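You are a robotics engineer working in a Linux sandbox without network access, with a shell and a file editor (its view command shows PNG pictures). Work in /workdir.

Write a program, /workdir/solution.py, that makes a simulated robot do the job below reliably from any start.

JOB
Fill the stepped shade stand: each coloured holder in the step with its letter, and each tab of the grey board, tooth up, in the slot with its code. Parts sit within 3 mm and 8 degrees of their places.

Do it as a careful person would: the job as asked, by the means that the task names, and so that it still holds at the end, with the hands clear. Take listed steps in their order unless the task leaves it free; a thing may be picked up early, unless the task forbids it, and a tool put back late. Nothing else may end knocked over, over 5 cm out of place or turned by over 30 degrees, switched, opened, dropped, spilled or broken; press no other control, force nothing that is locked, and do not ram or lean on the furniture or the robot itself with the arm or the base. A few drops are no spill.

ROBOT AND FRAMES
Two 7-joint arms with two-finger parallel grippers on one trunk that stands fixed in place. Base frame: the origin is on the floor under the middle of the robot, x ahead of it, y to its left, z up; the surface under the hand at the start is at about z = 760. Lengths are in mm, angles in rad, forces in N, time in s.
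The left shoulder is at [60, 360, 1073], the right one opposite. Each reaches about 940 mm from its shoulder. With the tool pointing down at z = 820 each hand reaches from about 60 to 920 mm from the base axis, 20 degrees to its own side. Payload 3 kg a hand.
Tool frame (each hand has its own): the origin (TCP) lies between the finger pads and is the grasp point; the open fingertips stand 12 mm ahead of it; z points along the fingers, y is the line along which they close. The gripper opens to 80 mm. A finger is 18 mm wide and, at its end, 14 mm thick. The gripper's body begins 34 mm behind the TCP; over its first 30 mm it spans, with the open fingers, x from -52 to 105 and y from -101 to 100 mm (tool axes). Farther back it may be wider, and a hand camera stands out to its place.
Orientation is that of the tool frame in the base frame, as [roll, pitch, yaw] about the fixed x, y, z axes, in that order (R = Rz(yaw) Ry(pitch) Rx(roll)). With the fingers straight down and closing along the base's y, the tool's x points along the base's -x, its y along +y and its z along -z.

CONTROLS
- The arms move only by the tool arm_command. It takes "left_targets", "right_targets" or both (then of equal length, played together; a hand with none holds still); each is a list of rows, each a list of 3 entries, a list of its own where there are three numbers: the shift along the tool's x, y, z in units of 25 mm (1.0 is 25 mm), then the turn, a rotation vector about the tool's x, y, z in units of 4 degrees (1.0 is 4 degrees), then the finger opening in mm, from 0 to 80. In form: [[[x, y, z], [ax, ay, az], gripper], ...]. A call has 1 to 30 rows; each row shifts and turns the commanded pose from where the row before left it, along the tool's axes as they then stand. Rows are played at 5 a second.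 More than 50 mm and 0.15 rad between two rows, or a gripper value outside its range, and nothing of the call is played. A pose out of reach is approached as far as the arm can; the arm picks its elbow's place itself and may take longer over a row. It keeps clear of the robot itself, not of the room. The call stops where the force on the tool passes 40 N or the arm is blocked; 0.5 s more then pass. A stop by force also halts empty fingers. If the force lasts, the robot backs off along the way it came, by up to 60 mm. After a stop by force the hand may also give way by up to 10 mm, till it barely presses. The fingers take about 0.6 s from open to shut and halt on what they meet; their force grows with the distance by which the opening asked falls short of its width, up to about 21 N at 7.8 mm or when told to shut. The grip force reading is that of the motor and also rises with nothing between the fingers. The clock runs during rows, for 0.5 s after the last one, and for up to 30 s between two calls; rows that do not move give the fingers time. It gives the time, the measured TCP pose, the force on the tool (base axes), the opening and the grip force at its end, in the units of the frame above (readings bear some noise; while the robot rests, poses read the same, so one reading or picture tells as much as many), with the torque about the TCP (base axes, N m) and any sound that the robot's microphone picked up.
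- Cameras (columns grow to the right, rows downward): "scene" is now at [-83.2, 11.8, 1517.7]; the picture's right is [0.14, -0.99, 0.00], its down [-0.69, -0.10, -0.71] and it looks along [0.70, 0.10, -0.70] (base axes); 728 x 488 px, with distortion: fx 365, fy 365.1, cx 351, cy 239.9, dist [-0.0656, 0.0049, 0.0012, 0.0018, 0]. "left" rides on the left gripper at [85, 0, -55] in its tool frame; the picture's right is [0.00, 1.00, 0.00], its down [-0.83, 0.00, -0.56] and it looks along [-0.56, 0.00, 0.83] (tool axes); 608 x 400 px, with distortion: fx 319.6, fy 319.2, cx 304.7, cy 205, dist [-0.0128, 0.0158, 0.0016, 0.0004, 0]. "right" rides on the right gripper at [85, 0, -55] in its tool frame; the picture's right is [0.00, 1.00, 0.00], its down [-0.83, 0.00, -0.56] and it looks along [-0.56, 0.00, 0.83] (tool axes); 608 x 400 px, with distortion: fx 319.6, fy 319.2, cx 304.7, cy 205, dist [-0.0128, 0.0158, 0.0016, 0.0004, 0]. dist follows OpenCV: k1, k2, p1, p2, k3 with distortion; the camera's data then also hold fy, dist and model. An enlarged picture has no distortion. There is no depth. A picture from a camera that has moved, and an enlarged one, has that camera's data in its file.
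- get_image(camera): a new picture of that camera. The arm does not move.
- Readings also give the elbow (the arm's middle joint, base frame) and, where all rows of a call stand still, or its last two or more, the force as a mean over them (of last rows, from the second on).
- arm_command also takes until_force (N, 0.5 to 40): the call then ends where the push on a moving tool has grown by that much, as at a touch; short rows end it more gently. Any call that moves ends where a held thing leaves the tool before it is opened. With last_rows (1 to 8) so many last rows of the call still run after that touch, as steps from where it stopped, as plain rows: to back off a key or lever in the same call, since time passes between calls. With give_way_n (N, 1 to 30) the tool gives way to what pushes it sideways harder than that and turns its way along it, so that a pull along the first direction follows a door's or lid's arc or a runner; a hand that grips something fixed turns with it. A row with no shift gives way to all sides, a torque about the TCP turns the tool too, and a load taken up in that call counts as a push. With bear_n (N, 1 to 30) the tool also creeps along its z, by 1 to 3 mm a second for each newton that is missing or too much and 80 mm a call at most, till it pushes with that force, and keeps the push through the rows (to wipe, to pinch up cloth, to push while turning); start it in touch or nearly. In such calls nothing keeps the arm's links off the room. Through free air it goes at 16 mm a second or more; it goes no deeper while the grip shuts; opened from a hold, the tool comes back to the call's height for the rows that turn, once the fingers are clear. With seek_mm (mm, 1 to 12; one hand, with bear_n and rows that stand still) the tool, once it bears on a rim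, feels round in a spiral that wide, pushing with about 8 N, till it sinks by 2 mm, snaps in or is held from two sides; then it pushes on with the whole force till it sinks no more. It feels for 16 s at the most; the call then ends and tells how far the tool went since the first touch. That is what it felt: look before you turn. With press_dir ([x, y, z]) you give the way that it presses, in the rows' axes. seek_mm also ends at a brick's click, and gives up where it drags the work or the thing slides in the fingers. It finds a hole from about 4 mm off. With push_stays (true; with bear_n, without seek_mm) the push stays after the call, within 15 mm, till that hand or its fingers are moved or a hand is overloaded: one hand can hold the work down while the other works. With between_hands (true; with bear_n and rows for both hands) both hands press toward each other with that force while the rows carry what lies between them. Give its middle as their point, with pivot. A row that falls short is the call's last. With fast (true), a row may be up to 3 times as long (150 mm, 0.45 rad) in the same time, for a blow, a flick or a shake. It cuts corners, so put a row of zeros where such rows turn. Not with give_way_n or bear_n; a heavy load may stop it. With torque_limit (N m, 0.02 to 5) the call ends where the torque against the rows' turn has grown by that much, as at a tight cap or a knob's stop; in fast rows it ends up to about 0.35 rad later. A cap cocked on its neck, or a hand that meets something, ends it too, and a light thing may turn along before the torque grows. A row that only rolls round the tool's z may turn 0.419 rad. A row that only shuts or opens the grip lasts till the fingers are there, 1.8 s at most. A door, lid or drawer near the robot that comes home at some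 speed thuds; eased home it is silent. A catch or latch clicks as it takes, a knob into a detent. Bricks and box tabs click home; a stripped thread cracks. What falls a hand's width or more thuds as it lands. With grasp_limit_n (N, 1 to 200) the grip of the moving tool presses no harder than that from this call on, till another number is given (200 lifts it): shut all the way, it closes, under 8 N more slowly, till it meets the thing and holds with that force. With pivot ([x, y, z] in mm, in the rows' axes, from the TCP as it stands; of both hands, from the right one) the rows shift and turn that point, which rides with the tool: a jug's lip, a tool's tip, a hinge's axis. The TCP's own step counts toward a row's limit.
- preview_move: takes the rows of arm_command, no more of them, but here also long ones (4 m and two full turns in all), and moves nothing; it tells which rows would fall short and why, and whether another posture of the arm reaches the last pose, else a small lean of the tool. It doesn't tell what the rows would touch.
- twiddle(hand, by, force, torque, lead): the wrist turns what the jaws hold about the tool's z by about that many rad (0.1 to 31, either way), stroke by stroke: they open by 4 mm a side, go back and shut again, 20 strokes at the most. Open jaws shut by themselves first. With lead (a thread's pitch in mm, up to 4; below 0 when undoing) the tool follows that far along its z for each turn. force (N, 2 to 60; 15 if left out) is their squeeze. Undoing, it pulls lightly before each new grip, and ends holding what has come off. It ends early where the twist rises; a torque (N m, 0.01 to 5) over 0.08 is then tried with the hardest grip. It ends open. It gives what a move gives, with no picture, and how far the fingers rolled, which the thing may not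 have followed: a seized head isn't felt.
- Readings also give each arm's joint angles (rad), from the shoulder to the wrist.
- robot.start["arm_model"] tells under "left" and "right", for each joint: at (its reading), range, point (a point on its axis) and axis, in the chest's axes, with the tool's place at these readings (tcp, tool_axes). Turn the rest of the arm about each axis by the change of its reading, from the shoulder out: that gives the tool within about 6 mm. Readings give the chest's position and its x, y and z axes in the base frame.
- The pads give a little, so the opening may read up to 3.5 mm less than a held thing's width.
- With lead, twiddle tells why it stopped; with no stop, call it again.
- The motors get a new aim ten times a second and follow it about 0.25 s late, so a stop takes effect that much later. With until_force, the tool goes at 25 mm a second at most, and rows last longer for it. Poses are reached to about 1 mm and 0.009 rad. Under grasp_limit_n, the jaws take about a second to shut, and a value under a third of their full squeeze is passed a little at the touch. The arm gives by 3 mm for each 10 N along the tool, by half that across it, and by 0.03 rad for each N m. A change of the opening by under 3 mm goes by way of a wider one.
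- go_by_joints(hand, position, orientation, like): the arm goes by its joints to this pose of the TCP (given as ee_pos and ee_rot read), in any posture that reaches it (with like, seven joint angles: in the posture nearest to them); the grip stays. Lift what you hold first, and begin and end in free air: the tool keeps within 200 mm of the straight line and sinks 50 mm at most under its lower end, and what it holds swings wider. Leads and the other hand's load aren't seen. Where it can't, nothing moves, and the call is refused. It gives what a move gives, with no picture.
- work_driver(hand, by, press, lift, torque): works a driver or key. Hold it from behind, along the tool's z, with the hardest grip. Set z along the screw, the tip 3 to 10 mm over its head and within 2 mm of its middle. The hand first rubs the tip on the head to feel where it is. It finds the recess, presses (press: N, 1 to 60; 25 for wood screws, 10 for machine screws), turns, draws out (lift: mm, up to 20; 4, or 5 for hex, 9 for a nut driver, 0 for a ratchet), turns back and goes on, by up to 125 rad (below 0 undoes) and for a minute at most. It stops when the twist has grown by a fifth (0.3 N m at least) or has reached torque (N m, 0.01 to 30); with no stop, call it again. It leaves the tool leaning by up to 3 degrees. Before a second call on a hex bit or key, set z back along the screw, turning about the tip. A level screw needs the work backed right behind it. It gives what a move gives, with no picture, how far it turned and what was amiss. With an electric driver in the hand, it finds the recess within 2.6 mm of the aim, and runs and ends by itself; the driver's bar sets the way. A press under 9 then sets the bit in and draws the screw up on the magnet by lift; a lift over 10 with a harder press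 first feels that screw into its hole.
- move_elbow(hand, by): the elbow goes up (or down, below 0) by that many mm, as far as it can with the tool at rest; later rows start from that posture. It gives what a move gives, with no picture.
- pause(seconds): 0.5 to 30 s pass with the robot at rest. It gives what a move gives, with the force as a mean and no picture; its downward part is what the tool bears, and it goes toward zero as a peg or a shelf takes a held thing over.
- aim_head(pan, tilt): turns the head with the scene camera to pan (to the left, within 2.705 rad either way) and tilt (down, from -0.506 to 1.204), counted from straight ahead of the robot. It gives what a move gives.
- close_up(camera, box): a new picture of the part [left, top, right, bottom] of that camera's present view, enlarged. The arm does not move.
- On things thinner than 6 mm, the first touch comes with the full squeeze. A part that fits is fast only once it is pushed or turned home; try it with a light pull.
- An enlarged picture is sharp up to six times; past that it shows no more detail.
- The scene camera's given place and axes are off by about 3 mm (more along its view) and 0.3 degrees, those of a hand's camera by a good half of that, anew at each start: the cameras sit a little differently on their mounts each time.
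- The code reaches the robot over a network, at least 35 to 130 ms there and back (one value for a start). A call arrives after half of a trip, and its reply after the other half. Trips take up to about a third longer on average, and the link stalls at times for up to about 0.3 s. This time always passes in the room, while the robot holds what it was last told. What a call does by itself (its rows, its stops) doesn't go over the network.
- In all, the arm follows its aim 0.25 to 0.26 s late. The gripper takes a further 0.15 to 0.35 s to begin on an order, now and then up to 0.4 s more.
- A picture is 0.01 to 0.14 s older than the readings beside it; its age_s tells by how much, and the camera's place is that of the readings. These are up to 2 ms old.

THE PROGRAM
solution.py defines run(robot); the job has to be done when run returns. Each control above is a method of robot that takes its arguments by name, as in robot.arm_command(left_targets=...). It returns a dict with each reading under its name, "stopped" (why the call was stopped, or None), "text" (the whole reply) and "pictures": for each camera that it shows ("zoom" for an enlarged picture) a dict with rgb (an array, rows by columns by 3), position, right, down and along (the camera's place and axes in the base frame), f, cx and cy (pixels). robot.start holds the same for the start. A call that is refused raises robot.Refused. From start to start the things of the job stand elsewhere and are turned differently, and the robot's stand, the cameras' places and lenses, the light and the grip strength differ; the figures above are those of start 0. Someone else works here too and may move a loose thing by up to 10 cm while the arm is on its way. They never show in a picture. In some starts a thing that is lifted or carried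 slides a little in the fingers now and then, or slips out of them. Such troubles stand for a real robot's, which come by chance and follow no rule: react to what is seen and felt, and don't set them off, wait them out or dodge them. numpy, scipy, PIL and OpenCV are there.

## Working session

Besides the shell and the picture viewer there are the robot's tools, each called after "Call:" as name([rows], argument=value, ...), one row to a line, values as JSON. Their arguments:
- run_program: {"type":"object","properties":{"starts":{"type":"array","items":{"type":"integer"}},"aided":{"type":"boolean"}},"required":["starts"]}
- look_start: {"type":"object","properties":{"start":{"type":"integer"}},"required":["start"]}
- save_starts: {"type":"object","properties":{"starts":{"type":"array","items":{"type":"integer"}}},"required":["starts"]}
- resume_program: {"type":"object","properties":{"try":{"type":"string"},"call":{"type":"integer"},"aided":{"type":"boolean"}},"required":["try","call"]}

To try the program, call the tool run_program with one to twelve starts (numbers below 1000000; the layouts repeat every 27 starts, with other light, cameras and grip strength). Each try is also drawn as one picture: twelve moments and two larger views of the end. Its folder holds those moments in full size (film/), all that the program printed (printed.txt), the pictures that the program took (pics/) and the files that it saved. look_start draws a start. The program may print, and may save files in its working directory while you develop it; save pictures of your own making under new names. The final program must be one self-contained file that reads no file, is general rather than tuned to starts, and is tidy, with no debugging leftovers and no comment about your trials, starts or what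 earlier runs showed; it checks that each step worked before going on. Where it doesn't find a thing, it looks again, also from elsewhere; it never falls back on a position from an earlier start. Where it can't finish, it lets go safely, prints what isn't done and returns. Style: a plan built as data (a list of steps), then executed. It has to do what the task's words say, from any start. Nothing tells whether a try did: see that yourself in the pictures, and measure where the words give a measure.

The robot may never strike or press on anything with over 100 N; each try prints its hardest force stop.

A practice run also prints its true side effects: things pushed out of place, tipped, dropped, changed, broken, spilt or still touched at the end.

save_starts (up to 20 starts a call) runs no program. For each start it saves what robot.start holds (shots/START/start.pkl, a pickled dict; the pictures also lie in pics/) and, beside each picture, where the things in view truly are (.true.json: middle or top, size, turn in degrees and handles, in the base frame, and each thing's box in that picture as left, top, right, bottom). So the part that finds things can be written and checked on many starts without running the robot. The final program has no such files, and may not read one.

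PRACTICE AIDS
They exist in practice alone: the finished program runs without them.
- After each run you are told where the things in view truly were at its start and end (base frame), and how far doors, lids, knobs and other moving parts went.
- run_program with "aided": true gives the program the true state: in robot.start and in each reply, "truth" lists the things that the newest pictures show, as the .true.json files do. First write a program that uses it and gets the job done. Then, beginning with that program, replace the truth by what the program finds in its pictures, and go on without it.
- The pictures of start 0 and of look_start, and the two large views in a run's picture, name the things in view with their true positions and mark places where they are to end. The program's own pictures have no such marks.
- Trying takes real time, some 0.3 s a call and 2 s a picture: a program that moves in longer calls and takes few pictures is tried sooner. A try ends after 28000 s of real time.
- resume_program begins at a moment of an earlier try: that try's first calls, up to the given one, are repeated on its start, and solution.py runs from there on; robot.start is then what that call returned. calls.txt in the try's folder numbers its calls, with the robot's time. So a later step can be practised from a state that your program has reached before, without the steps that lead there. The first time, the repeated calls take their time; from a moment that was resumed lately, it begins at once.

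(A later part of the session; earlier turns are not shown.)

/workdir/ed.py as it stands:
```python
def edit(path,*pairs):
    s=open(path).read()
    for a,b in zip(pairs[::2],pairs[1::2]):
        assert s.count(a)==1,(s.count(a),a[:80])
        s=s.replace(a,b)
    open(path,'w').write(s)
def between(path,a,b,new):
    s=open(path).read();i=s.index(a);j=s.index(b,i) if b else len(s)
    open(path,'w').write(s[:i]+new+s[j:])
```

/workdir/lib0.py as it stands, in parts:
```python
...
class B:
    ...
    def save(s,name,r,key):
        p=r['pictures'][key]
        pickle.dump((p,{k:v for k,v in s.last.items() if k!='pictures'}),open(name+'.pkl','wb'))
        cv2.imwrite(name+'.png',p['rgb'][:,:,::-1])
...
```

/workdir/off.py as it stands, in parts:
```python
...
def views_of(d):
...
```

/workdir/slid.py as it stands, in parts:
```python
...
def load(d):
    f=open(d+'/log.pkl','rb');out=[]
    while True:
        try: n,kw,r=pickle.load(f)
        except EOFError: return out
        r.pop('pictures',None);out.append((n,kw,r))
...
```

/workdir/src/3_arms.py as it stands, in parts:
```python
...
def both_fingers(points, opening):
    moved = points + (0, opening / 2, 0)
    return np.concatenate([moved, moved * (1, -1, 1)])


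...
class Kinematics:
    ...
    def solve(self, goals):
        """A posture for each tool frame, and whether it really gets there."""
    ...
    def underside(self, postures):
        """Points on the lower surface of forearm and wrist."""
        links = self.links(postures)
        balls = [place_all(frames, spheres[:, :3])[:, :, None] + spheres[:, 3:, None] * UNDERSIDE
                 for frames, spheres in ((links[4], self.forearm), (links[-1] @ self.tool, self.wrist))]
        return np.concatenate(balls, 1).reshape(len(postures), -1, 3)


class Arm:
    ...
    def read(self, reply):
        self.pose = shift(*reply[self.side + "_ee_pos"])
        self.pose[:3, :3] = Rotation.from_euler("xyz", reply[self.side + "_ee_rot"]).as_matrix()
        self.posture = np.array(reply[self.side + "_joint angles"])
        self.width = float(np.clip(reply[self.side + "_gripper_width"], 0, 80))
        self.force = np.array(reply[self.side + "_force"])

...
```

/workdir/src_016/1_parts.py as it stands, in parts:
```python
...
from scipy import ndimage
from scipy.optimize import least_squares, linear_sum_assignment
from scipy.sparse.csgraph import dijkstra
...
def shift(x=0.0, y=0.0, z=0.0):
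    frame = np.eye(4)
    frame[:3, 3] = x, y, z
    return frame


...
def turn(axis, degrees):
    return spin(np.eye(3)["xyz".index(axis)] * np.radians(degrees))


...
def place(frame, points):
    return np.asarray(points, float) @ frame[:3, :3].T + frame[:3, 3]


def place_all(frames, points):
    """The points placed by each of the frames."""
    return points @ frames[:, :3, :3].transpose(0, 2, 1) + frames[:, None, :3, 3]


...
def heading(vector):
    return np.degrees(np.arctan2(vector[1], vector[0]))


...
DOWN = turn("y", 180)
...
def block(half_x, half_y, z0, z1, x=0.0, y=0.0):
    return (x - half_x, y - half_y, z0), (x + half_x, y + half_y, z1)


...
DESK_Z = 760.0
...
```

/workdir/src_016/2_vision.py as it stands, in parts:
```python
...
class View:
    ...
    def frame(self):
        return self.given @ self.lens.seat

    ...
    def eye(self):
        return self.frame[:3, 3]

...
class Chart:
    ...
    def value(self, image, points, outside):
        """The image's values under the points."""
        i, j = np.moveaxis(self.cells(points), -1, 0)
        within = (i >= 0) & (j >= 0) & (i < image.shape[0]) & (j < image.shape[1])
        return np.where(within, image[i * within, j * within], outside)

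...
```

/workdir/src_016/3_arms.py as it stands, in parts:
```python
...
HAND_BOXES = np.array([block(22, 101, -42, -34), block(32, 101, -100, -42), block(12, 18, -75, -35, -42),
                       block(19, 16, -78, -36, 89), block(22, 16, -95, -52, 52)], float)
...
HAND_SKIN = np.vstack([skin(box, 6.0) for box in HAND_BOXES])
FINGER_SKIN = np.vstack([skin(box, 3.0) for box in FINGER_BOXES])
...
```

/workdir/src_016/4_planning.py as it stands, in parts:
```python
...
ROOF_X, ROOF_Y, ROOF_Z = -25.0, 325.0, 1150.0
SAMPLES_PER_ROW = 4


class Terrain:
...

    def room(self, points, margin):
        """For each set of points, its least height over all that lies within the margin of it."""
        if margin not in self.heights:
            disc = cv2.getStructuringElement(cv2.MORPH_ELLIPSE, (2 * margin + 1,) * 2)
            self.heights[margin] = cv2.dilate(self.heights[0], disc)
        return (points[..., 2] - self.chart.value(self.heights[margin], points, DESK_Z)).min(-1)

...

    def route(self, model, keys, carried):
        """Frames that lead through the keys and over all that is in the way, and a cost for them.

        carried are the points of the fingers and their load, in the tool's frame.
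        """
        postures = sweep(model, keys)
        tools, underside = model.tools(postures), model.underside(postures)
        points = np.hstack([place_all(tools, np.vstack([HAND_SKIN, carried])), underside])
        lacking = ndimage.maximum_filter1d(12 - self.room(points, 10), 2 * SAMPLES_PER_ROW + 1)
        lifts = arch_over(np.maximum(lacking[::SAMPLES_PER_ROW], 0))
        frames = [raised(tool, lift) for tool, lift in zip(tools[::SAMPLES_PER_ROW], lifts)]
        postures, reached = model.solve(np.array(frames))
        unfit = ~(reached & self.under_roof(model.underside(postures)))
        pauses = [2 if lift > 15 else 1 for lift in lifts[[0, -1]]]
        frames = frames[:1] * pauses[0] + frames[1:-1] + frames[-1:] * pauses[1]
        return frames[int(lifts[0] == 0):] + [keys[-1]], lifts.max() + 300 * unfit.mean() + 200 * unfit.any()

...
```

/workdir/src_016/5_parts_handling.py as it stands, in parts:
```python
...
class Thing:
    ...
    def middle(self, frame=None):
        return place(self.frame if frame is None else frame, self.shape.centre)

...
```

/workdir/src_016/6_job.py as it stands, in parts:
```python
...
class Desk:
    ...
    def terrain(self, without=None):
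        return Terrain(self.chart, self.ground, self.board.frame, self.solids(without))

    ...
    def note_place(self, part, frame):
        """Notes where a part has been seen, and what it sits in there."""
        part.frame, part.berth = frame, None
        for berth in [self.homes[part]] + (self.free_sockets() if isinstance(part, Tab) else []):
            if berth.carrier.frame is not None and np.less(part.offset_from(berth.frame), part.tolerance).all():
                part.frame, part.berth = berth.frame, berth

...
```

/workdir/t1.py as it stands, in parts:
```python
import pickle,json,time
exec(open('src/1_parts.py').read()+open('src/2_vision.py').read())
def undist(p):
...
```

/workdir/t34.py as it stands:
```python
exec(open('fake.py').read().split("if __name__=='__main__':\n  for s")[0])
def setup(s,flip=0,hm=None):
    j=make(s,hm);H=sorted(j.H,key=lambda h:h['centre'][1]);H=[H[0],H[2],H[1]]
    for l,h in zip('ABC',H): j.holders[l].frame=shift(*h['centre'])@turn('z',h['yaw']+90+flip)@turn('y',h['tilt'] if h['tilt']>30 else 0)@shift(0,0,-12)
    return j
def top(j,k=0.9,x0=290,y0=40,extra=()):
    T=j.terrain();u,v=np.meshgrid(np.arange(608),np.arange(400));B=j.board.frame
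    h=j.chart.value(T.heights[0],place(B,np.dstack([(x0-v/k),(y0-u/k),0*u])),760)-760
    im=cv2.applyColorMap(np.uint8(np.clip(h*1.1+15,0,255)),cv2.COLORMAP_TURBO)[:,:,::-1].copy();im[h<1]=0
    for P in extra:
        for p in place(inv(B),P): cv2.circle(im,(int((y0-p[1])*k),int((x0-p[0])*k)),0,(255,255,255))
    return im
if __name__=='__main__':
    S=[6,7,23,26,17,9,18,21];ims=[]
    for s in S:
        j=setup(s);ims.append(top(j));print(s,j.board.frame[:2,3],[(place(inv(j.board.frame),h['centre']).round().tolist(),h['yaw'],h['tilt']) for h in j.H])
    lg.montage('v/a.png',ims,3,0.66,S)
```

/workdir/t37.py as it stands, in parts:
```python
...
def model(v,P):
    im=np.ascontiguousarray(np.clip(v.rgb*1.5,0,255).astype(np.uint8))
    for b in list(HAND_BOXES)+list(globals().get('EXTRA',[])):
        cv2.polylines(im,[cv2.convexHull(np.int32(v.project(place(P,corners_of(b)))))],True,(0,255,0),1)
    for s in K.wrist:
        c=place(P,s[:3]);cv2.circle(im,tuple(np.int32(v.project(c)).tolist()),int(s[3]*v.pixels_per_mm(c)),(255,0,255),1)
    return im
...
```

View /workdir/v/a.png

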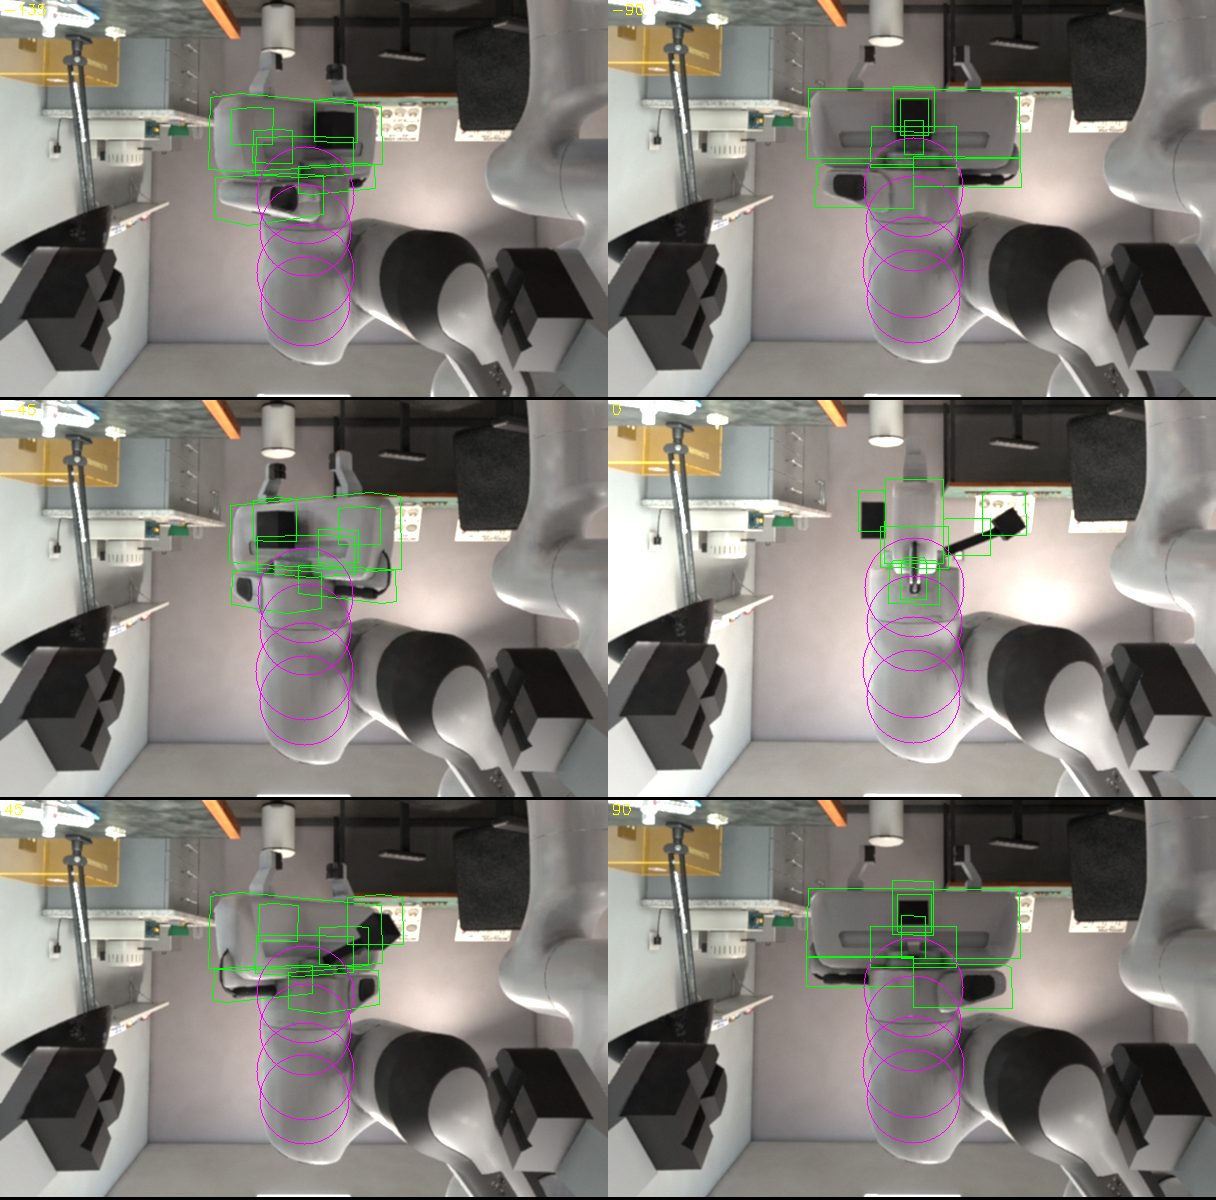

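```bash
cd /workdir && export OMP_NUM_THREADS=1 && python3 t34.py && timeout 500 python3 t35.py st 6 7 18 26 9
```

```text
6 [690.  10.] [([31.0, -248.0, 9.0], -113.0, 4), ([-17.0, 286.0, 6.0], 23.0, 0), ([-88.0, -29.0, 12.0], -179.0, 0)]
7 [740. -90.] [([39.0, -236.0, 6.0], 179.0, 0), ([-79.0, 165.0, 12.0], 177.0, 0), ([1.0, 273.0, 6.0], 104.0, 0)]
23 [740.  60.] [([-74.0, 159.0, 12.0], 132.0, 0), ([-7.0, 263.0, 6.0], -2.0, 0), ([-35.0, -254.0, 6.0], -154.0, 0)]
26 [690.  10.] [([32.0, -263.0, 6.0], 163.0, 0), ([79.0, 298.0, 6.0], 94.0, 0), ([-75.0, 0.0, 12.0], -90.0, 0)]
17 [740. 110.] [([-53.0, -150.0, 12.0], -109.0, 0), ([-79.0, 203.0, 12.0], 104.0, 0), ([29.0, -261.0, 6.0], 10.0, 0)]
9 [640. -40.] [([-37.0, -258.0, 6.0], 45.0, 0), ([-46.0, 201.0, 12.0], -115.0, 0), ([116.0, -152.0, 7.0], -82.0, 59)]
18 [690.  60.] [([-83.0, 10.0, 12.0], -45.0, 0), ([-96.0, 194.0, 12.0], -116.0, 0), ([157.0, -382.0, 6.0], -56.0, 0)]
21 [690.  60.] [([-44.0, -324.0, 6.0], -126.0, 0), ([50.0, 297.0, 6.0], 147.0, 0), ([-39.0, 179.0, 12.0], 103.0, 0)]
6 left 0 of 3430 [] 1
6 right 3 of 3430 [(np.float64(6.0), [-33, 90, 15, -45, -25]), (np.float64(6.5), [44, 90, -45, 0, 0]), (np.float64(8.8), [20, -90, 45, 0, -12])] 4
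7 left 0 of 3430 [] 1
7 right 20 of 3430 [(np.float64(3.8), [-44, -90, 0, 15, 0]), (np.float64(3.8), [-44, 90, 0, 15, 0]), (np.float64(4.3), [-44, 90, -30, 0, 12]), (np.float64(4.7), [-44, -90, -15, 0, 12]), (np.float64(4.7), [-44, 90, -15, 0, 12])] 4
18 left 0 of 3430 [] 1
18 right 9 of 3430 [(np.float64(6.6), [-20, -90, -15, 45, -25]), (np.float64(6.9), [-20, -90, -30, 45, -12]), (np.float64(7.5), [-44, -90, -30, 45, -25]), (np.float64(7.5), [-33, -90, -30, 45, -25]), (np.float64(7.5), [-33, -90, -15, 45, -25])] 4
26 left 11 of 3430 [(np.float64(2.4), [-44, -90, 0, 45, 12]), (np.float64(2.4), [-44, -90, 15, 45, 0]), (np.float64(3.3), [-44, -90, 0, 45, 0]), (np.float64(3.9), [-33, -90, 15, 45, 0]), (np.float64(5.0), [-44, -90, 30, 45, -12])] 1
26 right 29 of 3430 [(np.float64(3.1), [-44, -90, 0, 45, 0]), (np.float64(5.0), [20, -90, -30, 15, 0]), (np.float64(5.0), [20, 90, -30, 15, 0]), (np.float64(5.1), [20, -90, -30, 30, 0]), (np.float64(5.2), [0, 90, -30, 15, 0])] 5
9 left 0 of 3430 [] 1
9 right 0 of 3430 [] 4
```

View /workdir/v/a.png

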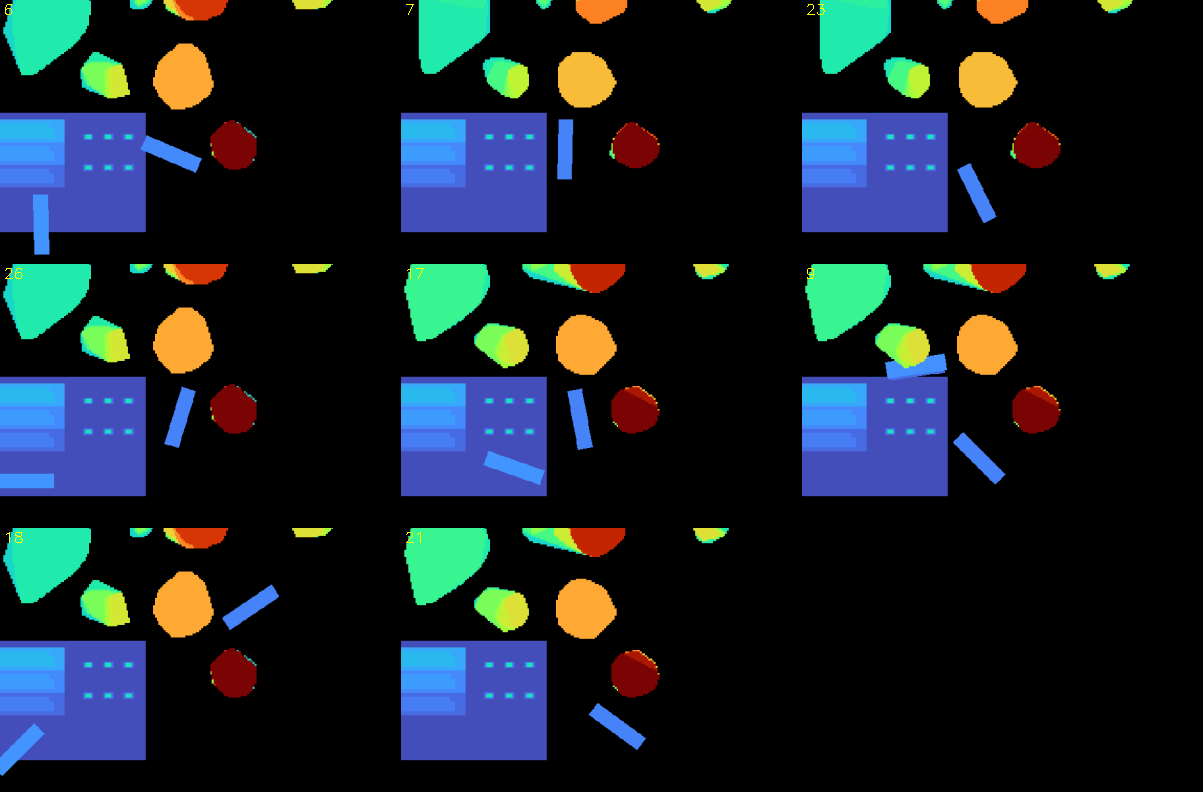

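```bash
cd /workdir && export OMP_NUM_THREADS=1 && cat > t38.py <<'E'
exec(open('t34.py').read().split("if __name__=='__main__':\n    S=")[0])
rng=np.random.default_rng(0)
def build(level,P):
    off,flip,skew,lean,roll,depth,side=P.T
    n=len(P);R=np.tile(np.eye(4),(n,1,1))
    R[:,:3,:3]=(Rotation.from_euler('ZXYZ',np.c_[skew,lean,roll,flip],degrees=True).as_matrix())@DOWN[:3,:3]
    tips=place_all(R,np.array([(x,y,12) for x in (-9,9) for y in (-12,12)],float))
    rise=-np.maximum(tips[:,[0,2],2].min(1),tips[:,[1,3],2].min(1))-depth
    w=24/np.cos(np.radians(skew))+18*abs(np.tan(np.radians(skew)))+10+8*abs(roll)/25+2*abs(side)
    R[:,:3,3]=np.c_[0*off,off,12+rise]+R[:,:3,1]*side[:,None]*(1,1,0)
    return level@R,w
def clear(T,a,tools,w):
    c=np.full(len(tools),-1.)
    k=np.flatnonzero((T.room(place_all(tools,HAND_SKIN[::23]),3)>1)&(w<=80))
    for b in np.array_split(k,len(k)//300+1):
        if not len(b): continue
        post,ok=a.model.solve(tools[b]);b,post=b[ok],post[ok]
        if not len(b): continue
        bulk=np.hstack([place_all(tools[b],HAND_SKIN),a.model.underside(post)])
        fing=np.array([place(tools[i],both_fingers(FINGER_SKIN,w[i])) for i in b])
        c[b]=np.where(T.room(fing,1)>0.4,np.max([m*(T.room(bulk,m)>m/2) for m in (2,4,6,8,10,12)],0),-1)
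    return c
for s in map(int,sys.argv[2:]):
    j=setup(s,hm=None if sys.argv[1]=='st' else sys.argv[1]);h=j.holders['A']
    if s==9:
        h=min(j.holders.values(),key=lambda h:-h.middle()[0])
        for o in j.holders.values():
            if o is not h: j.note_place(o,j.homes[o].frame)
    ax=h.frame[:3,1];level=shift(*h.middle())@turn('z',heading(ax)-90)
    T=j.terrain(h);t=time.time();N=40000
    P=np.c_[rng.uniform(-45,45,N),rng.choice((-90,90),N),rng.choice((0,0,1),N)*rng.uniform(-45,45,N),rng.uniform(-50,50,N),rng.choice((0,0,1),N)*rng.uniform(-25,25,N),rng.choice((7,10,15),N),rng.choice((0,1,1),N)*rng.uniform(-23,23,N)]
    tools,w=build(level,P)
    for a in j.arms:
        c=clear(T,a,tools,w)
        cost=abs(P[:,2])/10+abs(P[:,4])/6+abs(P[:,6])/15+(15-P[:,5])/5+abs(P[:,3])/30+abs(P[:,0])/40+(12-c)/2
        print(s,a.side,[(m,int((c>=m).sum())) for m in (2,4,6,8,10,12)],round(time.time()-t))
        for i in np.argsort(np.where(c>=4,cost,99))[:4]:
            if c[i]>=4: print('    off,flip,skew,lean,roll,depth,side',P[i].round().astype(int),'clear',c[i],round(cost[i],1))
E
timeout 570 python3 t38.py st 6 7 18 26 9 17
```

```text
Traceback (most recent call last):
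  File "/workdir/t38.py", line 32, in <module>
    tools,w=build(level,P)
            ~~~~~^^^^^^^^^
  File "/workdir/t38.py", line 6, in build
    R[:,:3,:3]=(Rotation.from_euler('ZXYZ',np.c_[skew,lean,roll,flip],degrees=True).as_matrix())@DOWN[:3,:3]
                ~~~~~~~~~~~~~~~~~~~^^^^^^^^^^^^^^^^^^^^^^^^^^^^^^^^^^^^^^^^^^^^^^^^
  File "scipy/spatial/transform/_rotation.pyx", line 1413, in scipy.spatial.transform._rotation.Rotation.from_euler
ValueError: Expected axis specification to be a non-empty string of upto 3 characters, got ZXYZ
```

```bash
cd /workdir && export OMP_NUM_THREADS=1 && sed -i "s/(Rotation.from_euler('ZXYZ',np.c_\[skew,lean,roll,flip\],degrees=True).as_matrix())/(Rotation.from_euler('ZXY',np.c_[skew,lean,roll],degrees=True)*Rotation.from_euler('z',flip[:,None],degrees=True)).as_matrix()/" t38.py && timeout 570 python3 t38.py st 6 7 18 26 9 17
```

```text
6 left [(2, 0), (4, 0), (6, 0), (8, 0), (10, 0), (12, 0)] 2
6 right [(2, 12), (4, 3), (6, 0), (8, 0), (10, 0), (12, 0)] 4
    off,flip,skew,lean,roll,depth,side [-10  90   0   6 -12  10  19] clear 4.0 8.7
    off,flip,skew,lean,roll,depth,side [-41  90   0 -26 -14  10  14] clear 4.0 10.2
    off,flip,skew,lean,roll,depth,side [-29  90   0 -26 -17   7  17] clear 4.0 11.2
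7 left [(2, 0), (4, 0), (6, 0), (8, 0), (10, 0), (12, 0)] 2
7 right [(2, 41), (4, 20), (6, 8), (8, 2), (10, 2), (12, 1)] 7
    off,flip,skew,lean,roll,depth,side [-44 -90   0  16   0  10   0] clear 4.0 6.6
    off,flip,skew,lean,roll,depth,side [-20  90 -30   3   5   7   0] clear 10.0 7.1
    off,flip,skew,lean,roll,depth,side [-45 -90   0  13   0   7   0] clear 4.0 7.2
    off,flip,skew,lean,roll,depth,side [-13  90 -43   5  14   7   0] clear 12.0 8.8
18 left [(2, 0), (4, 0), (6, 0), (8, 0), (10, 0), (12, 0)] 5
18 right [(2, 5), (4, 4), (6, 4), (8, 3), (10, 0), (12, 0)] 16
    off,flip,skew,lean,roll,depth,side [-33 -90 -45  38   0   7  -6] clear 8.0 10.6
    off,flip,skew,lean,roll,depth,side [-22 -90 -44  48   0  10   0] clear 6.0 10.6
    off,flip,skew,lean,roll,depth,side [-13 -90 -14  48 -22   7   0] clear 8.0 10.7
    off,flip,skew,lean,roll,depth,side [-45 -90 -45  43 -14   7   0] clear 8.0 13.0
26 left [(2, 117), (4, 55), (6, 32), (8, 23), (10, 16), (12, 15)] 5
    off,flip,skew,lean,roll,depth,side [-42 -90   2  43  10  15   0] clear 12.0 4.4
    off,flip,skew,lean,roll,depth,side [-44 -90  10  42   0  10   0] clear 12.0 4.5
    off,flip,skew,lean,roll,depth,side [-40 -90  16  46   0  15 -13] clear 12.0 5.0
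    off,flip,skew,lean,roll,depth,side [-44 -90   0  37   7   7   0] clear 12.0 5.1
26 right [(2, 226), (4, 115), (6, 60), (8, 30), (10, 13), (12, 7)] 15
    off,flip,skew,lean,roll,depth,side [-44  90   0   6   7   7  -7] clear 12.0 4.5
    off,flip,skew,lean,roll,depth,side [-40  90   0   4   6   7 -12] clear 12.0 4.5
    off,flip,skew,lean,roll,depth,side [-36  90   0   9   8   7   4] clear 10.0 5.3
    off,flip,skew,lean,roll,depth,side [-36  90   0   5   8  10   0] clear 8.0 5.4
9 left [(2, 0), (4, 0), (6, 0), (8, 0), (10, 0), (12, 0)] 2
9 right [(2, 0), (4, 0), (6, 0), (8, 0), (10, 0), (12, 0)] 3
17 left [(2, 215), (4, 154), (6, 105), (8, 60), (10, 35), (12, 14)] 5
    off,flip,skew,lean,roll,depth,side [ 43  90 -11 -38   0  15   0] clear 12.0 3.4
    off,flip,skew,lean,roll,depth,side [ 44  90  -9 -33   0  10   0] clear 12.0 4.1
    off,flip,skew,lean,roll,depth,side [ 45  90  -2 -41   0   7   0] clear 12.0 4.3
    off,flip,skew,lean,roll,depth,side [ 43  90   0 -46   0   7  -2] clear 12.0 4.3
17 right [(2, 53), (4, 29), (6, 14), (8, 5), (10, 3), (12, 3)] 8
    off,flip,skew,lean,roll,depth,side [ 41  90 -13 -46   0   7 -13] clear 12.0 6.3
    off,flip,skew,lean,roll,depth,side [ 38  90 -15 -48   0   7  10] clear 12.0 6.3
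    off,flip,skew,lean,roll,depth,side [ 35  90 -20 -46  -5   7   0] clear 12.0 6.9
    off,flip,skew,lean,roll,depth,side [ 38  90 -17 -47   0  10   0] clear 8.0 7.3
```

```bash
cd /workdir && export OMP_NUM_THREADS=1 && cat > t39.py <<'E'
exec(open('off.py').read())
L=lg.load('runs/016_start5');st,lens,V=views_of('runs/016_start5')
ims=[]
for k,(ax,cut) in ((3,(0,0)),(1,(1,-21)),(5,(1,21))):
    v=V['right'][k]
    r=[x for n,k,x in L[:v.call] if 'left_ee_pos' in x][-1];P=shift(*r['left_ee_pos']);P[:3,:3]=Rotation.from_euler('xyz',r['left_ee_rot']).as_matrix()
    u,z=np.meshgrid(np.arange(-120,120,.25),np.arange(-150,25,.25))
    pts=np.dstack([u,0*u,z]) if ax==0 else np.dstack([0*u,u,z])
    im=np.ascontiguousarray(np.clip(v.read(place(P,pts))*1.7,0,255).astype(np.uint8))
    for a in range(-120,120,20):
        for b in range(-140,25,20): cv2.circle(im,((a+120)*4,(b+150)*4),1,(255,0,0) if a and b else (255,255,0),-1)
    for b in HAND_BOXES: cv2.rectangle(im,(int((b[0,ax]+120)*4),int((b[0,2]+150)*4)),(int((b[1,ax]+120)*4),int((b[1,2]+150)*4)),(0,255,0),1)
    cv2.line(im,(0,162*4),(960,162*4),(0,255,255),1)
    ims.append(im)
from PIL import Image
Image.fromarray(np.vstack(ims[:2])).save('v/a.png')
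E
python3 t39.py
```

```text
(no output)
```

View /workdir/v/a.png

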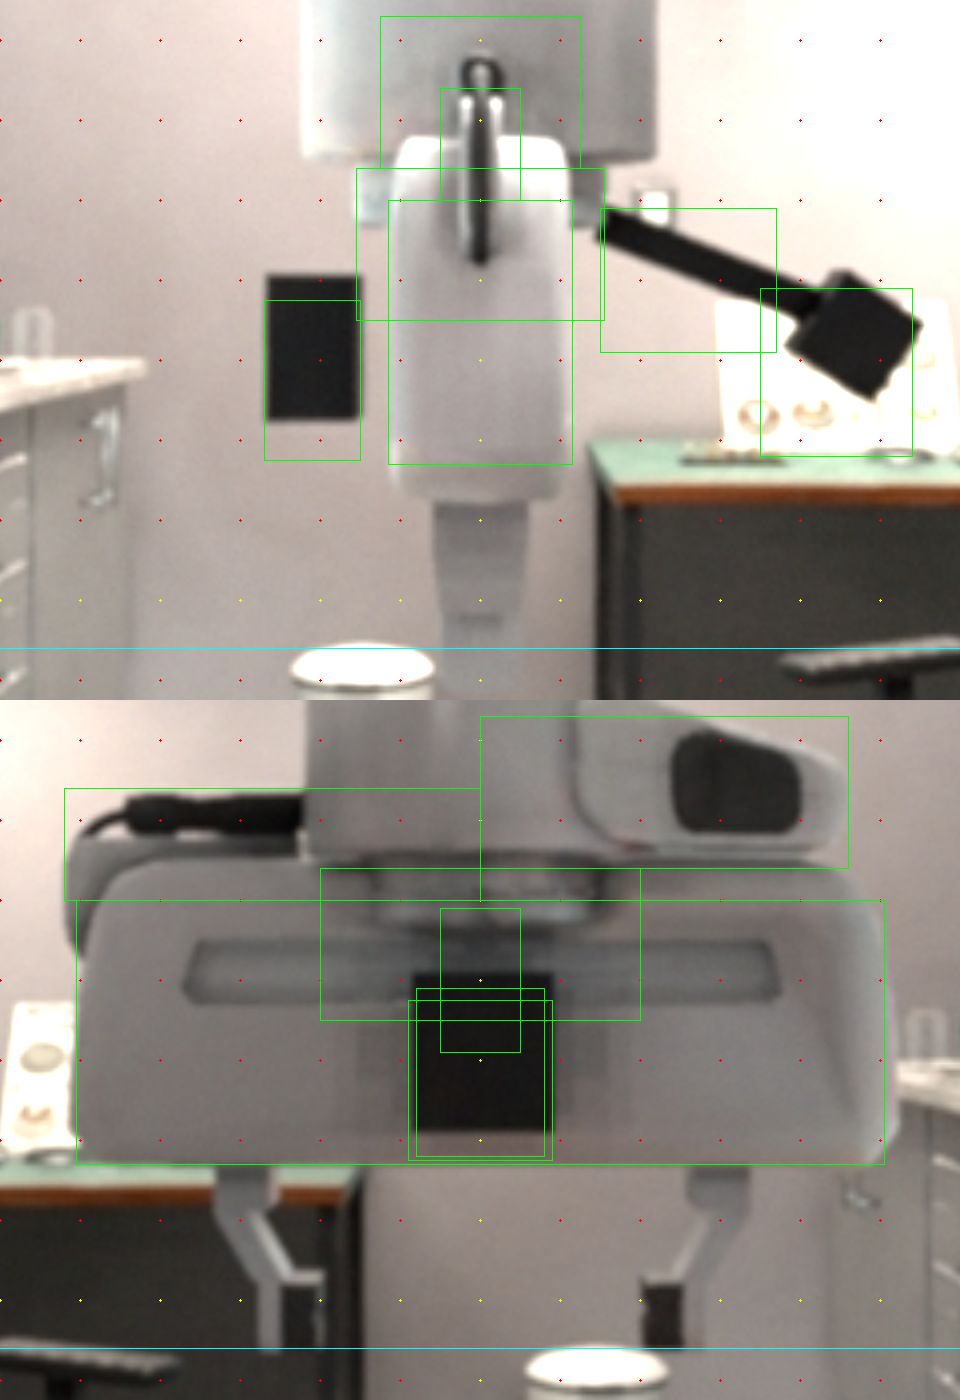

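```bash
cd /workdir && export OMP_NUM_THREADS=1 && python3 - <<'E'
from ed import *
between('src/3_arms.py','HAND_BOXES = np.array([','FINGER_BOXES','''HAND_BOXES = np.array([
    block(21, 101, -108, -34), block(31, 40, -108, -70), block(13, 17, -82, -44, -41),  # body
    block(17, 15, -83, -48, 93), block(24, 7, -98, -68, 54),  # camera and its bracket
    block(25, 46, -146, -108, 0, 46), block(8, 52, -128, -108, 0, -52)], float)  # handle, cable
''')
E
sed -n 1,14p src/3_arms.py; timeout 570 python3 t38.py st 6 7 18 26 9
```

```text
# ---------------------------------------------------------------------------- the arms

SIDES = {"left": 1, "right": -1}
CAMERA_MOUNT = frame_of((85, 0, -55), [(0, 1, 0), (-0.8275, 0, -0.5614), (-0.5614, 0, 0.8275)])
FINGER_TIP = 12.0
HAND_BOXES = np.array([
    block(21, 101, -108, -34), block(31, 40, -108, -70), block(13, 17, -82, -44, -41),  # body
    block(17, 15, -83, -48, 93), block(24, 7, -98, -68, 54),  # camera and its bracket
    block(25, 46, -146, -108, 0, 46), block(8, 52, -128, -108, 0, -52)], float)  # handle, cable
FINGER_BOXES = np.array([((-9, 0, -6), (9, 14.5, FINGER_TIP)), ((-10, 3, -12), (10, 19, -6)),
                         ((-10, 6, -18), (10, 23, -12)), ((-11, 6, -34), (11, 27.5, -18))], float)
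HAND_SKIN = np.vstack([skin(box, 6.0) for box in HAND_BOXES])
FINGER_SKIN = np.vstack([skin(box, 3.0) for box in FINGER_BOXES])
UNDERSIDE = np.array([(np.cos(a) * np.sin(b), np.sin(a) * np.sin(b), -np.cos(b))
6 left [(2, 0), (4, 0), (6, 0), (8, 0), (10, 0), (12, 0)] 2
6 right [(2, 19), (4, 5), (6, 0), (8, 0), (10, 0), (12, 0)] 4
    off,flip,skew,lean,roll,depth,side [-10  90   0   6 -12  10  19] clear 4.0 8.7
    off,flip,skew,lean,roll,depth,side [-34  90   8  -5  -3   7  16] clear 4.0 9.1
    off,flip,skew,lean,roll,depth,side [-41  90   0 -26 -14  10  14] clear 4.0 10.2
    off,flip,skew,lean,roll,depth,side [ 17 -90  42  -9   0   7  -2] clear 4.0 10.7
7 left [(2, 0), (4, 0), (6, 0), (8, 0), (10, 0), (12, 0)] 3
7 right [(2, 57), (4, 23), (6, 12), (8, 4), (10, 2), (12, 1)] 9
    off,flip,skew,lean,roll,depth,side [-45 -90   0  13   0   7   0] clear 6.0 6.2
    off,flip,skew,lean,roll,depth,side [-44  90   0  11   0   7   0] clear 4.0 7.1
    off,flip,skew,lean,roll,depth,side [-43  90   0  13   0   7   0] clear 4.0 7.1
    off,flip,skew,lean,roll,depth,side [-20  90 -30   3   5   7   0] clear 10.0 7.1
18 left [(2, 0), (4, 0), (6, 0), (8, 0), (10, 0), (12, 0)] 5
18 right [(2, 6), (4, 5), (6, 4), (8, 4), (10, 2), (12, 1)] 19
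    off,flip,skew,lean,roll,depth,side [-13 -90 -14  48 -22   7   0] clear 12.0 8.7
    off,flip,skew,lean,roll,depth,side [-33 -90 -45  38   0   7  -6] clear 10.0 9.6
    off,flip,skew,lean,roll,depth,side [-22 -90 -44  48   0  10   0] clear 8.0 9.6
    off,flip,skew,lean,roll,depth,side [-20 -90 -42  37   0  10   0] clear 4.0 10.9
26 left [(2, 126), (4, 61), (6, 35), (8, 28), (10, 20), (12, 15)] 5
    off,flip,skew,lean,roll,depth,side [-42 -90   2  43  10  15   0] clear 12.0 4.4
    off,flip,skew,lean,roll,depth,side [-40 -90  16  46   0  15 -13] clear 12.0 5.0
    off,flip,skew,lean,roll,depth,side [-40 -90   0  49   9  15  15] clear 12.0 5.0
    off,flip,skew,lean,roll,depth,side [-44 -90   0  37   7   7   0] clear 12.0 5.1
26 right [(2, 284), (4, 151), (6, 87), (8, 53), (10, 25), (12, 13)] 16
    off,flip,skew,lean,roll,depth,side [-44  90   0   6   7   7  -7] clear 12.0 4.5
    off,flip,skew,lean,roll,depth,side [-40  90   0   4   6   7 -12] clear 12.0 4.5
    off,flip,skew,lean,roll,depth,side [  3  90 -27   7   0  15  14] clear 10.0 4.9
    off,flip,skew,lean,roll,depth,side [-40 -90   0  49   9  15  15] clear 12.0 5.0
9 left [(2, 0), (4, 0), (6, 0), (8, 0), (10, 0), (12, 0)] 2
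9 right [(2, 0), (4, 0), (6, 0), (8, 0), (10, 0), (12, 0)] 4
```

```bash
cd /workdir && cut -c1-190 runs/015_start105/notes.txt | grep -v -E "watch|detour" | sed -n '/tab A4/,$p' | head -40; cat tr.py; cat slid.py; cat lg.py
```

```text
[143 t281.1] leg tab A4 right [0.0, 0.0, 46.0] [0.26, 0.0, -0.97] 9.6 [6.1, -37.5, 10.0]
[147 t295.7] carrier the board 0.79 [0.18, -0.1, 0.0] 0.0
[151 t301.7] gripped tab A4 8.7 0.42 -0.15 [0.8, 0.0, -0.6]
[153 t305.6] TROUBLE tab A4 the right arm stopped: stopped in row 8 (right hand): the held thing left the tool; the commanded pose is now the measured one
[157 t310.8] inspect tab A4 0.42 [3.52, 0.25, -0.12] [-1.34, 0.45, -0.82]
[157 t310.8] TROUBLE put a tab into holder A tab A4 is nowhere to be seen
[157 t310.8] leg tab A1 left [0.0, 0.0, 37.5] [0.0, -0.0, -1.0] 3.0 [6.1, 37.5, 10.0]
[160 t320.9] carrier the board 0.91 [-0.15, 0.05, 0.01] 0.0
[163 t325.8] gripped tab A1 2.3 0.67 -0.84 [0.1, -0.9, 0.0]
[166 t329.4] held tab A1 2.3 0.99 [0.55, -0.39, 0.24] [-0.3, 0.6, -0.12]
[166 t329.4] carrier holder A 0.9 [0.45, -0.66, 0.02] 0.09
[167 t331.0] settled 2.5 [0.12, 0.04, 0.06]
[168 t332.8] entered False [0.12, -0.73, 1.96] [-0.3, 0.6, -0.6] 2.3
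[172 t339.9] inspect tab A1 0.97 [-0.02, 0.41, 0.29] [-0.23, 0.39, -0.14]
[172 t339.9] STEP put a tab into holder A
[172 t339.9] leg tab A2 left [0.0, 0.0, 37.5] [0.0, -0.0, -1.0] 3.0 [6.1, 12.5, 10.0]
[174 t344.4] carrier the board 0.78 [0.04, 0.08, 0.03] -0.0
[178 t350.5] gripped tab A2 2.4 -0.12 0.45 [0.2, 0.5, -0.4]
[181 t354.8] held tab A2 2.4 0.98 [0.5, -0.21, 0.23] [0.39, 0.79, -0.12]
[181 t354.8] carrier holder A 0.96 [0.5, 0.36, 0.0] -0.01
[182 t356.4] settled 2.5 [-0.19, 0.61, 0.35]
[183 t358.1] entered False [-0.03, 1.0, 3.15] [0.3, -2.2, 0.2] 2.4
[187 t365.2] inspect tab A2 0.95 [-0.19, 0.77, 0.05] [0.06, 0.49, 0.75]
[187 t365.2] STEP put a tab into holder A
[187 t365.2] leg tab A3 left [0.0, 0.0, 37.5] [0.0, -0.0, -1.0] 3.0 [6.1, -12.5, 10.0]
[189 t369.6] carrier the board 0.71 [0.26, -0.18, 0.04] -0.0
[192 t379.0] gripped tab A3 9.6 -0.63 -8.03 [-0.9, 0.7, 10.5]
[192 t379.0] TROUBLE tab A3 tab A3 is not properly between the fingers
[197 t387.2] inspect tab A3 0.83 [-2.15, -0.64, -0.91] [-0.15, 0.35, 1.11]
[197 t387.2] leg tab A3 left [0.0, 0.0, 37.5] [0.0, -0.0, -1.0] 3.0 [6.1, -12.5, 10.0]
[199 t391.3] carrier the board 0.77 [-0.3, 0.19, 0.03] -0.01
[202 t400.8] gripped tab A3 9.4 0.18 -1.6 [1.4, 0.3, 3.5]
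[202 t400.8] TROUBLE tab A3 tab A3 is not properly between the fingers
[207 t408.6] inspect tab A3 0.88 [-0.55, 2.79, 1.39] [-0.2, -1.69, -0.84]
[207 t408.6] leg tab A3 left [0.0, 0.0, 36.88] [0.0, 0.13, -0.99] 3.0 [6.1, -12.5, 10.0]
[209 t412.7] hover tab A3 0.51 [-2.89, 3.26, -0.14] [0.27, -0.18, 0.21]
[209 t412.7] both tab A3 [744.84, 8.24, 796.14] [-1.0, -0.22, -0.07]
[211 t421.2] gripped tab A3 9.6 0.32 -1.86 [2.2, 0.4, 2.2]
[211 t421.2] TROUBLE tab A3 tab A3 is not properly between the fingers
[216 t429.0] inspect tab A3 0.55 [1.51, -2.11, 0.05] [-0.25, -3.06, -0.46]
# tr.py rundir a b : calls with poses and the true tabs/holders near the hand
import sys,lg,numpy as np
L=lg.load(sys.argv[1]);a,b=int(sys.argv[2]),int(sys.argv[3]);side=None
for i in range(a,b):
    n,kw,r=L[i]
    if n=='arm_command':
        side='left' if 'left_targets' in kw else 'right';P=np.array(r[side+'_ee_pos'])
        print(i,side,len(kw[side+'_targets']),{k:v for k,v in kw.items() if 'targets' not in k},r['t'],P,r[side+'_gripper_width'],r[side+'_grip_force'],r[side+'_force'],(r['stopped'] or '')[:90],[k+':'+str(r[k]) for k in r if 'sound' in k or 'heard' in k])
    else: print(i,n)
    if side and r.get('truth'):
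        T=[t for t in r['truth'] if t['name'] in('sample tab','tab holder') and np.linalg.norm(np.array(t['centre'])-P)<float(sys.argv[4] if len(sys.argv)>4 else 26)]
        print('      ',[(t['name'][-3:],t['centre'],t['yaw'],t['tilt']) for t in T])
# in-hand drift of carried parts from truth logs
import sys,lg,numpy as np,pickle
from scipy.spatial.transform import Rotation as R
def load(d):
    f=open(d+'/log.pkl','rb');out=[]
    while True:
        try: n,kw,r=pickle.load(f)
        except EOFError: return out
        r.pop('pictures',None);out.append((n,kw,r))
for d in sys.argv[1:]:
    L=load(d);ref=None;n=0;ev=[]
    for i,(nm,kw,r) in enumerate(L):
        if nm!='arm_command' or 'refused' in r: continue
        side='left' if 'left_targets' in kw else 'right';g=kw[side+'_targets'][-1][2];w=r[side+'_gripper_width']
        if r['stopped'] and 'left the tool' in r['stopped']: ev.append(f'LOST@{i}')
        if g>0 or w<1.5: ref=None;continue
        P=np.array(r[side+'_ee_pos']);Rm=R.from_euler('xyz',r[side+'_ee_rot']).as_matrix()
        T=[t for t in r.get('truth') or [] if t['name']==('tab holder' if w>15 else 'sample tab')]
        T=sorted(T,key=lambda t:np.linalg.norm(t['centre']-P))
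        if not T or np.linalg.norm(T[0]['centre']-P)>(60 if w>15 else 30): continue
        loc=(T[0]['centre']-P)@Rm
        if ref is None: ref=loc;n+=1;tilt=T[0]['tilt']
        elif np.linalg.norm(loc-ref)>1.7 or (w<15 and abs(T[0]['tilt']-tilt)>2): ev.append(f'{i}:w{w:.0f}{np.round(loc-ref,1).tolist()}t{T[0]["tilt"]}');ref=loc;tilt=T[0]['tilt']
    print(d[5:],n,'carries',*ev)
import pickle,cv2,numpy as np,glob,sys
def load(d):
    out=[]
    f=open(d+'/log.pkl','rb')
    while True:
        try: n,kw,r=pickle.load(f)
        except (EOFError,pickle.UnpicklingError): break
        if r.get('pictures'):
            r['pictures']={k:dict(p,rgb=cv2.imdecode(p['rgb'],1)) for k,p in r['pictures'].items()}
        out.append((n,kw,r))
    return out
def montage(path,ims,cols,scale=1,labels=None):
    W,H=int(608*scale),int(400*scale)
    t=[]
    for i,im in enumerate(ims):
        im=np.ascontiguousarray(np.clip(im,0,255).astype(np.uint8))
        if im.ndim==2: im=np.dstack([im]*3)
        k=min(W/im.shape[1],H/im.shape[0]);im=cv2.resize(im,None,fx=k,fy=k,interpolation=cv2.INTER_AREA)
        c=np.zeros((H,W,3),np.uint8);c[:im.shape[0],:im.shape[1]]=im[:H,:W]
        cv2.putText(c,str(labels[i] if labels else i),(3,14),0,.5,(255,255,0),1);t.append(c)
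    while len(t)%cols: t.append(t[0]*0)
    cv2.imwrite(path,np.vstack([np.hstack(t[i:i+cols]) for i in range(0,len(t),cols)])[:,:,::-1])
if __name__=='__main__':
    # lg.py rundir cols scale [call numbers or a:b]
    L=load(sys.argv[1]);sel=[]
    for a in sys.argv[4:]:
        sel+=list(range(*map(int,a.split(':')))) if ':' in a else [int(a)]
    idx=[i for i,(n,kw,r) in enumerate(L) if n in('close_up','get_image') and (not sel or i in sel)]
    montage('v/a.png',[list(L[i][2]['pictures'].values())[0]['rgb'] for i in idx],int(sys.argv[2]),float(sys.argv[3]),idx)
```

```bash
cd /workdir && export OMP_NUM_THREADS=1 && python3 - <<'E'
from ed import *
edit('src/1_parts.py','from scipy.optimize import least_squares, linear_sum_assignment','from scipy.optimize import differential_evolution, least_squares, linear_sum_assignment')
between('src/4_planning.py','    def room(self, points, margin):','    def route(self','''    def over(self, points, margin):
        """The height of each point over all that lies within the margin of it."""
        if margin not in self.heights:
            disc = cv2.getStructuringElement(cv2.MORPH_ELLIPSE, (2 * margin + 1,) * 2)
            self.heights[margin] = cv2.dilate(self.heights[0], disc)
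        return points[..., 2] - self.chart.value(self.heights[margin], points, DESK_Z)

    def room(self, points, margin):
        return self.over(points, margin).min(-1)

    def under_roof(self, underside):
        x, y, _ = np.moveaxis(place(inv(self.board), underside), -1, 0)
        return ~((x > ROOF_X) & (y > ROOF_Y) & (underside[..., 2] + 60 > ROOF_Z)).any(-1)

    def bodies(self, model, tools, openings):
        """The tool frames within reach, by number; for each the points of the fingers, those of
        hand and forearm, and how near the joints come to their limits."""
        postures, reached = model.solve(tools)
        underside = model.underside(postures)
        chosen = np.flatnonzero(reached & self.under_roof(underside))
        tools, postures = tools[chosen], postures[chosen]
        apart = np.reshape(openings, (-1, 1, 1))[chosen] * both_fingers(0 * FINGER_SKIN, 1.0)
        fingers = place_all(tools, both_fingers(FINGER_SKIN, 0.0) + apart)
        bulk = np.hstack([place_all(tools, HAND_SKIN), underside[chosen]])
        slack = np.minimum(postures - model.limits[:, 0], model.limits[:, 1] - postures)
        return chosen, fingers, bulk, np.maximum(0, 1 - slack / 0.3).sum(1)

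    def strain(self, model, tools, openings, spare=0):
        """How unwelcome each tool frame is; infinite if out of reach or touching something."""
        strain = np.full(len(tools), np.inf)
        hopeful = np.flatnonzero((tools[:, 2, 2] < 0.1) & (self.room(place_all(tools, HAND_SKIN[::20]), 4) > 2))
        if len(hopeful):
            chosen, fingers, bulk, stretch = self.bodies(model, tools[hopeful], np.array(openings)[hopeful])
            free = (self.room(fingers, 1 + spare) > 0.4 + spare) & (self.room(bulk, 4 + spare) > 2 + spare)
            close = sum(self.room(points, margin + spare) < height + spare for points, margin, height in (
                (bulk, 12, 7), (bulk, 7, 4), (bulk, 7, 4), (fingers, 4, 0.4)))
            strain[hopeful[chosen]] = np.where(free, close + 2 * stretch, np.inf)
        return strain

    def crowding(self, model, tools, openings):
        """Like the strain, but by degrees, so that a search can follow it; TOUCHING is too much."""
        crowding = np.full(len(tools), 10 * TOUCHING)
        chosen, fingers, bulk, stretch = self.bodies(model, tools, openings)
        crowding[chosen] = 2 * stretch
        for points, margin, height, weight in (
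                (fingers, 1, 0.4, TOUCHING), (fingers, 3, 0.4, 1), (bulk, 2, 1, TOUCHING),
                (bulk, 4, 2, 4), (bulk, 6, 3, 2), (bulk, 9, 5, 1.5), (bulk, 12, 7, 1)):
            count = (self.over(points, margin) < height).sum(1)
            crowding[chosen] += weight * ((count > 0) + 0.1 * np.log1p(count))
        return crowding

''')
edit('src/4_planning.py','SAMPLES_PER_ROW = 4\n','SAMPLES_PER_ROW = 4\nTOUCHING = 40.0\n')
E
python3 -c "import scipy;print(scipy.__version__)"; cat ed.py; python3 - <<'E'
exec(open('off.py').read())
print(len(HAND_SKIN),len(FINGER_SKIN))
E
```

```text
1.16.1
def edit(path,*pairs):
    s=open(path).read()
    for a,b in zip(pairs[::2],pairs[1::2]):
        assert s.count(a)==1,(s.count(a),a[:80])
        s=s.replace(a,b)
    open(path,'w').write(s)
def between(path,a,b,new):
    s=open(path).read();i=s.index(a);j=s.index(b,i) if b else len(s)
    open(path,'w').write(s[:i]+new+s[j:])
3692 792
```

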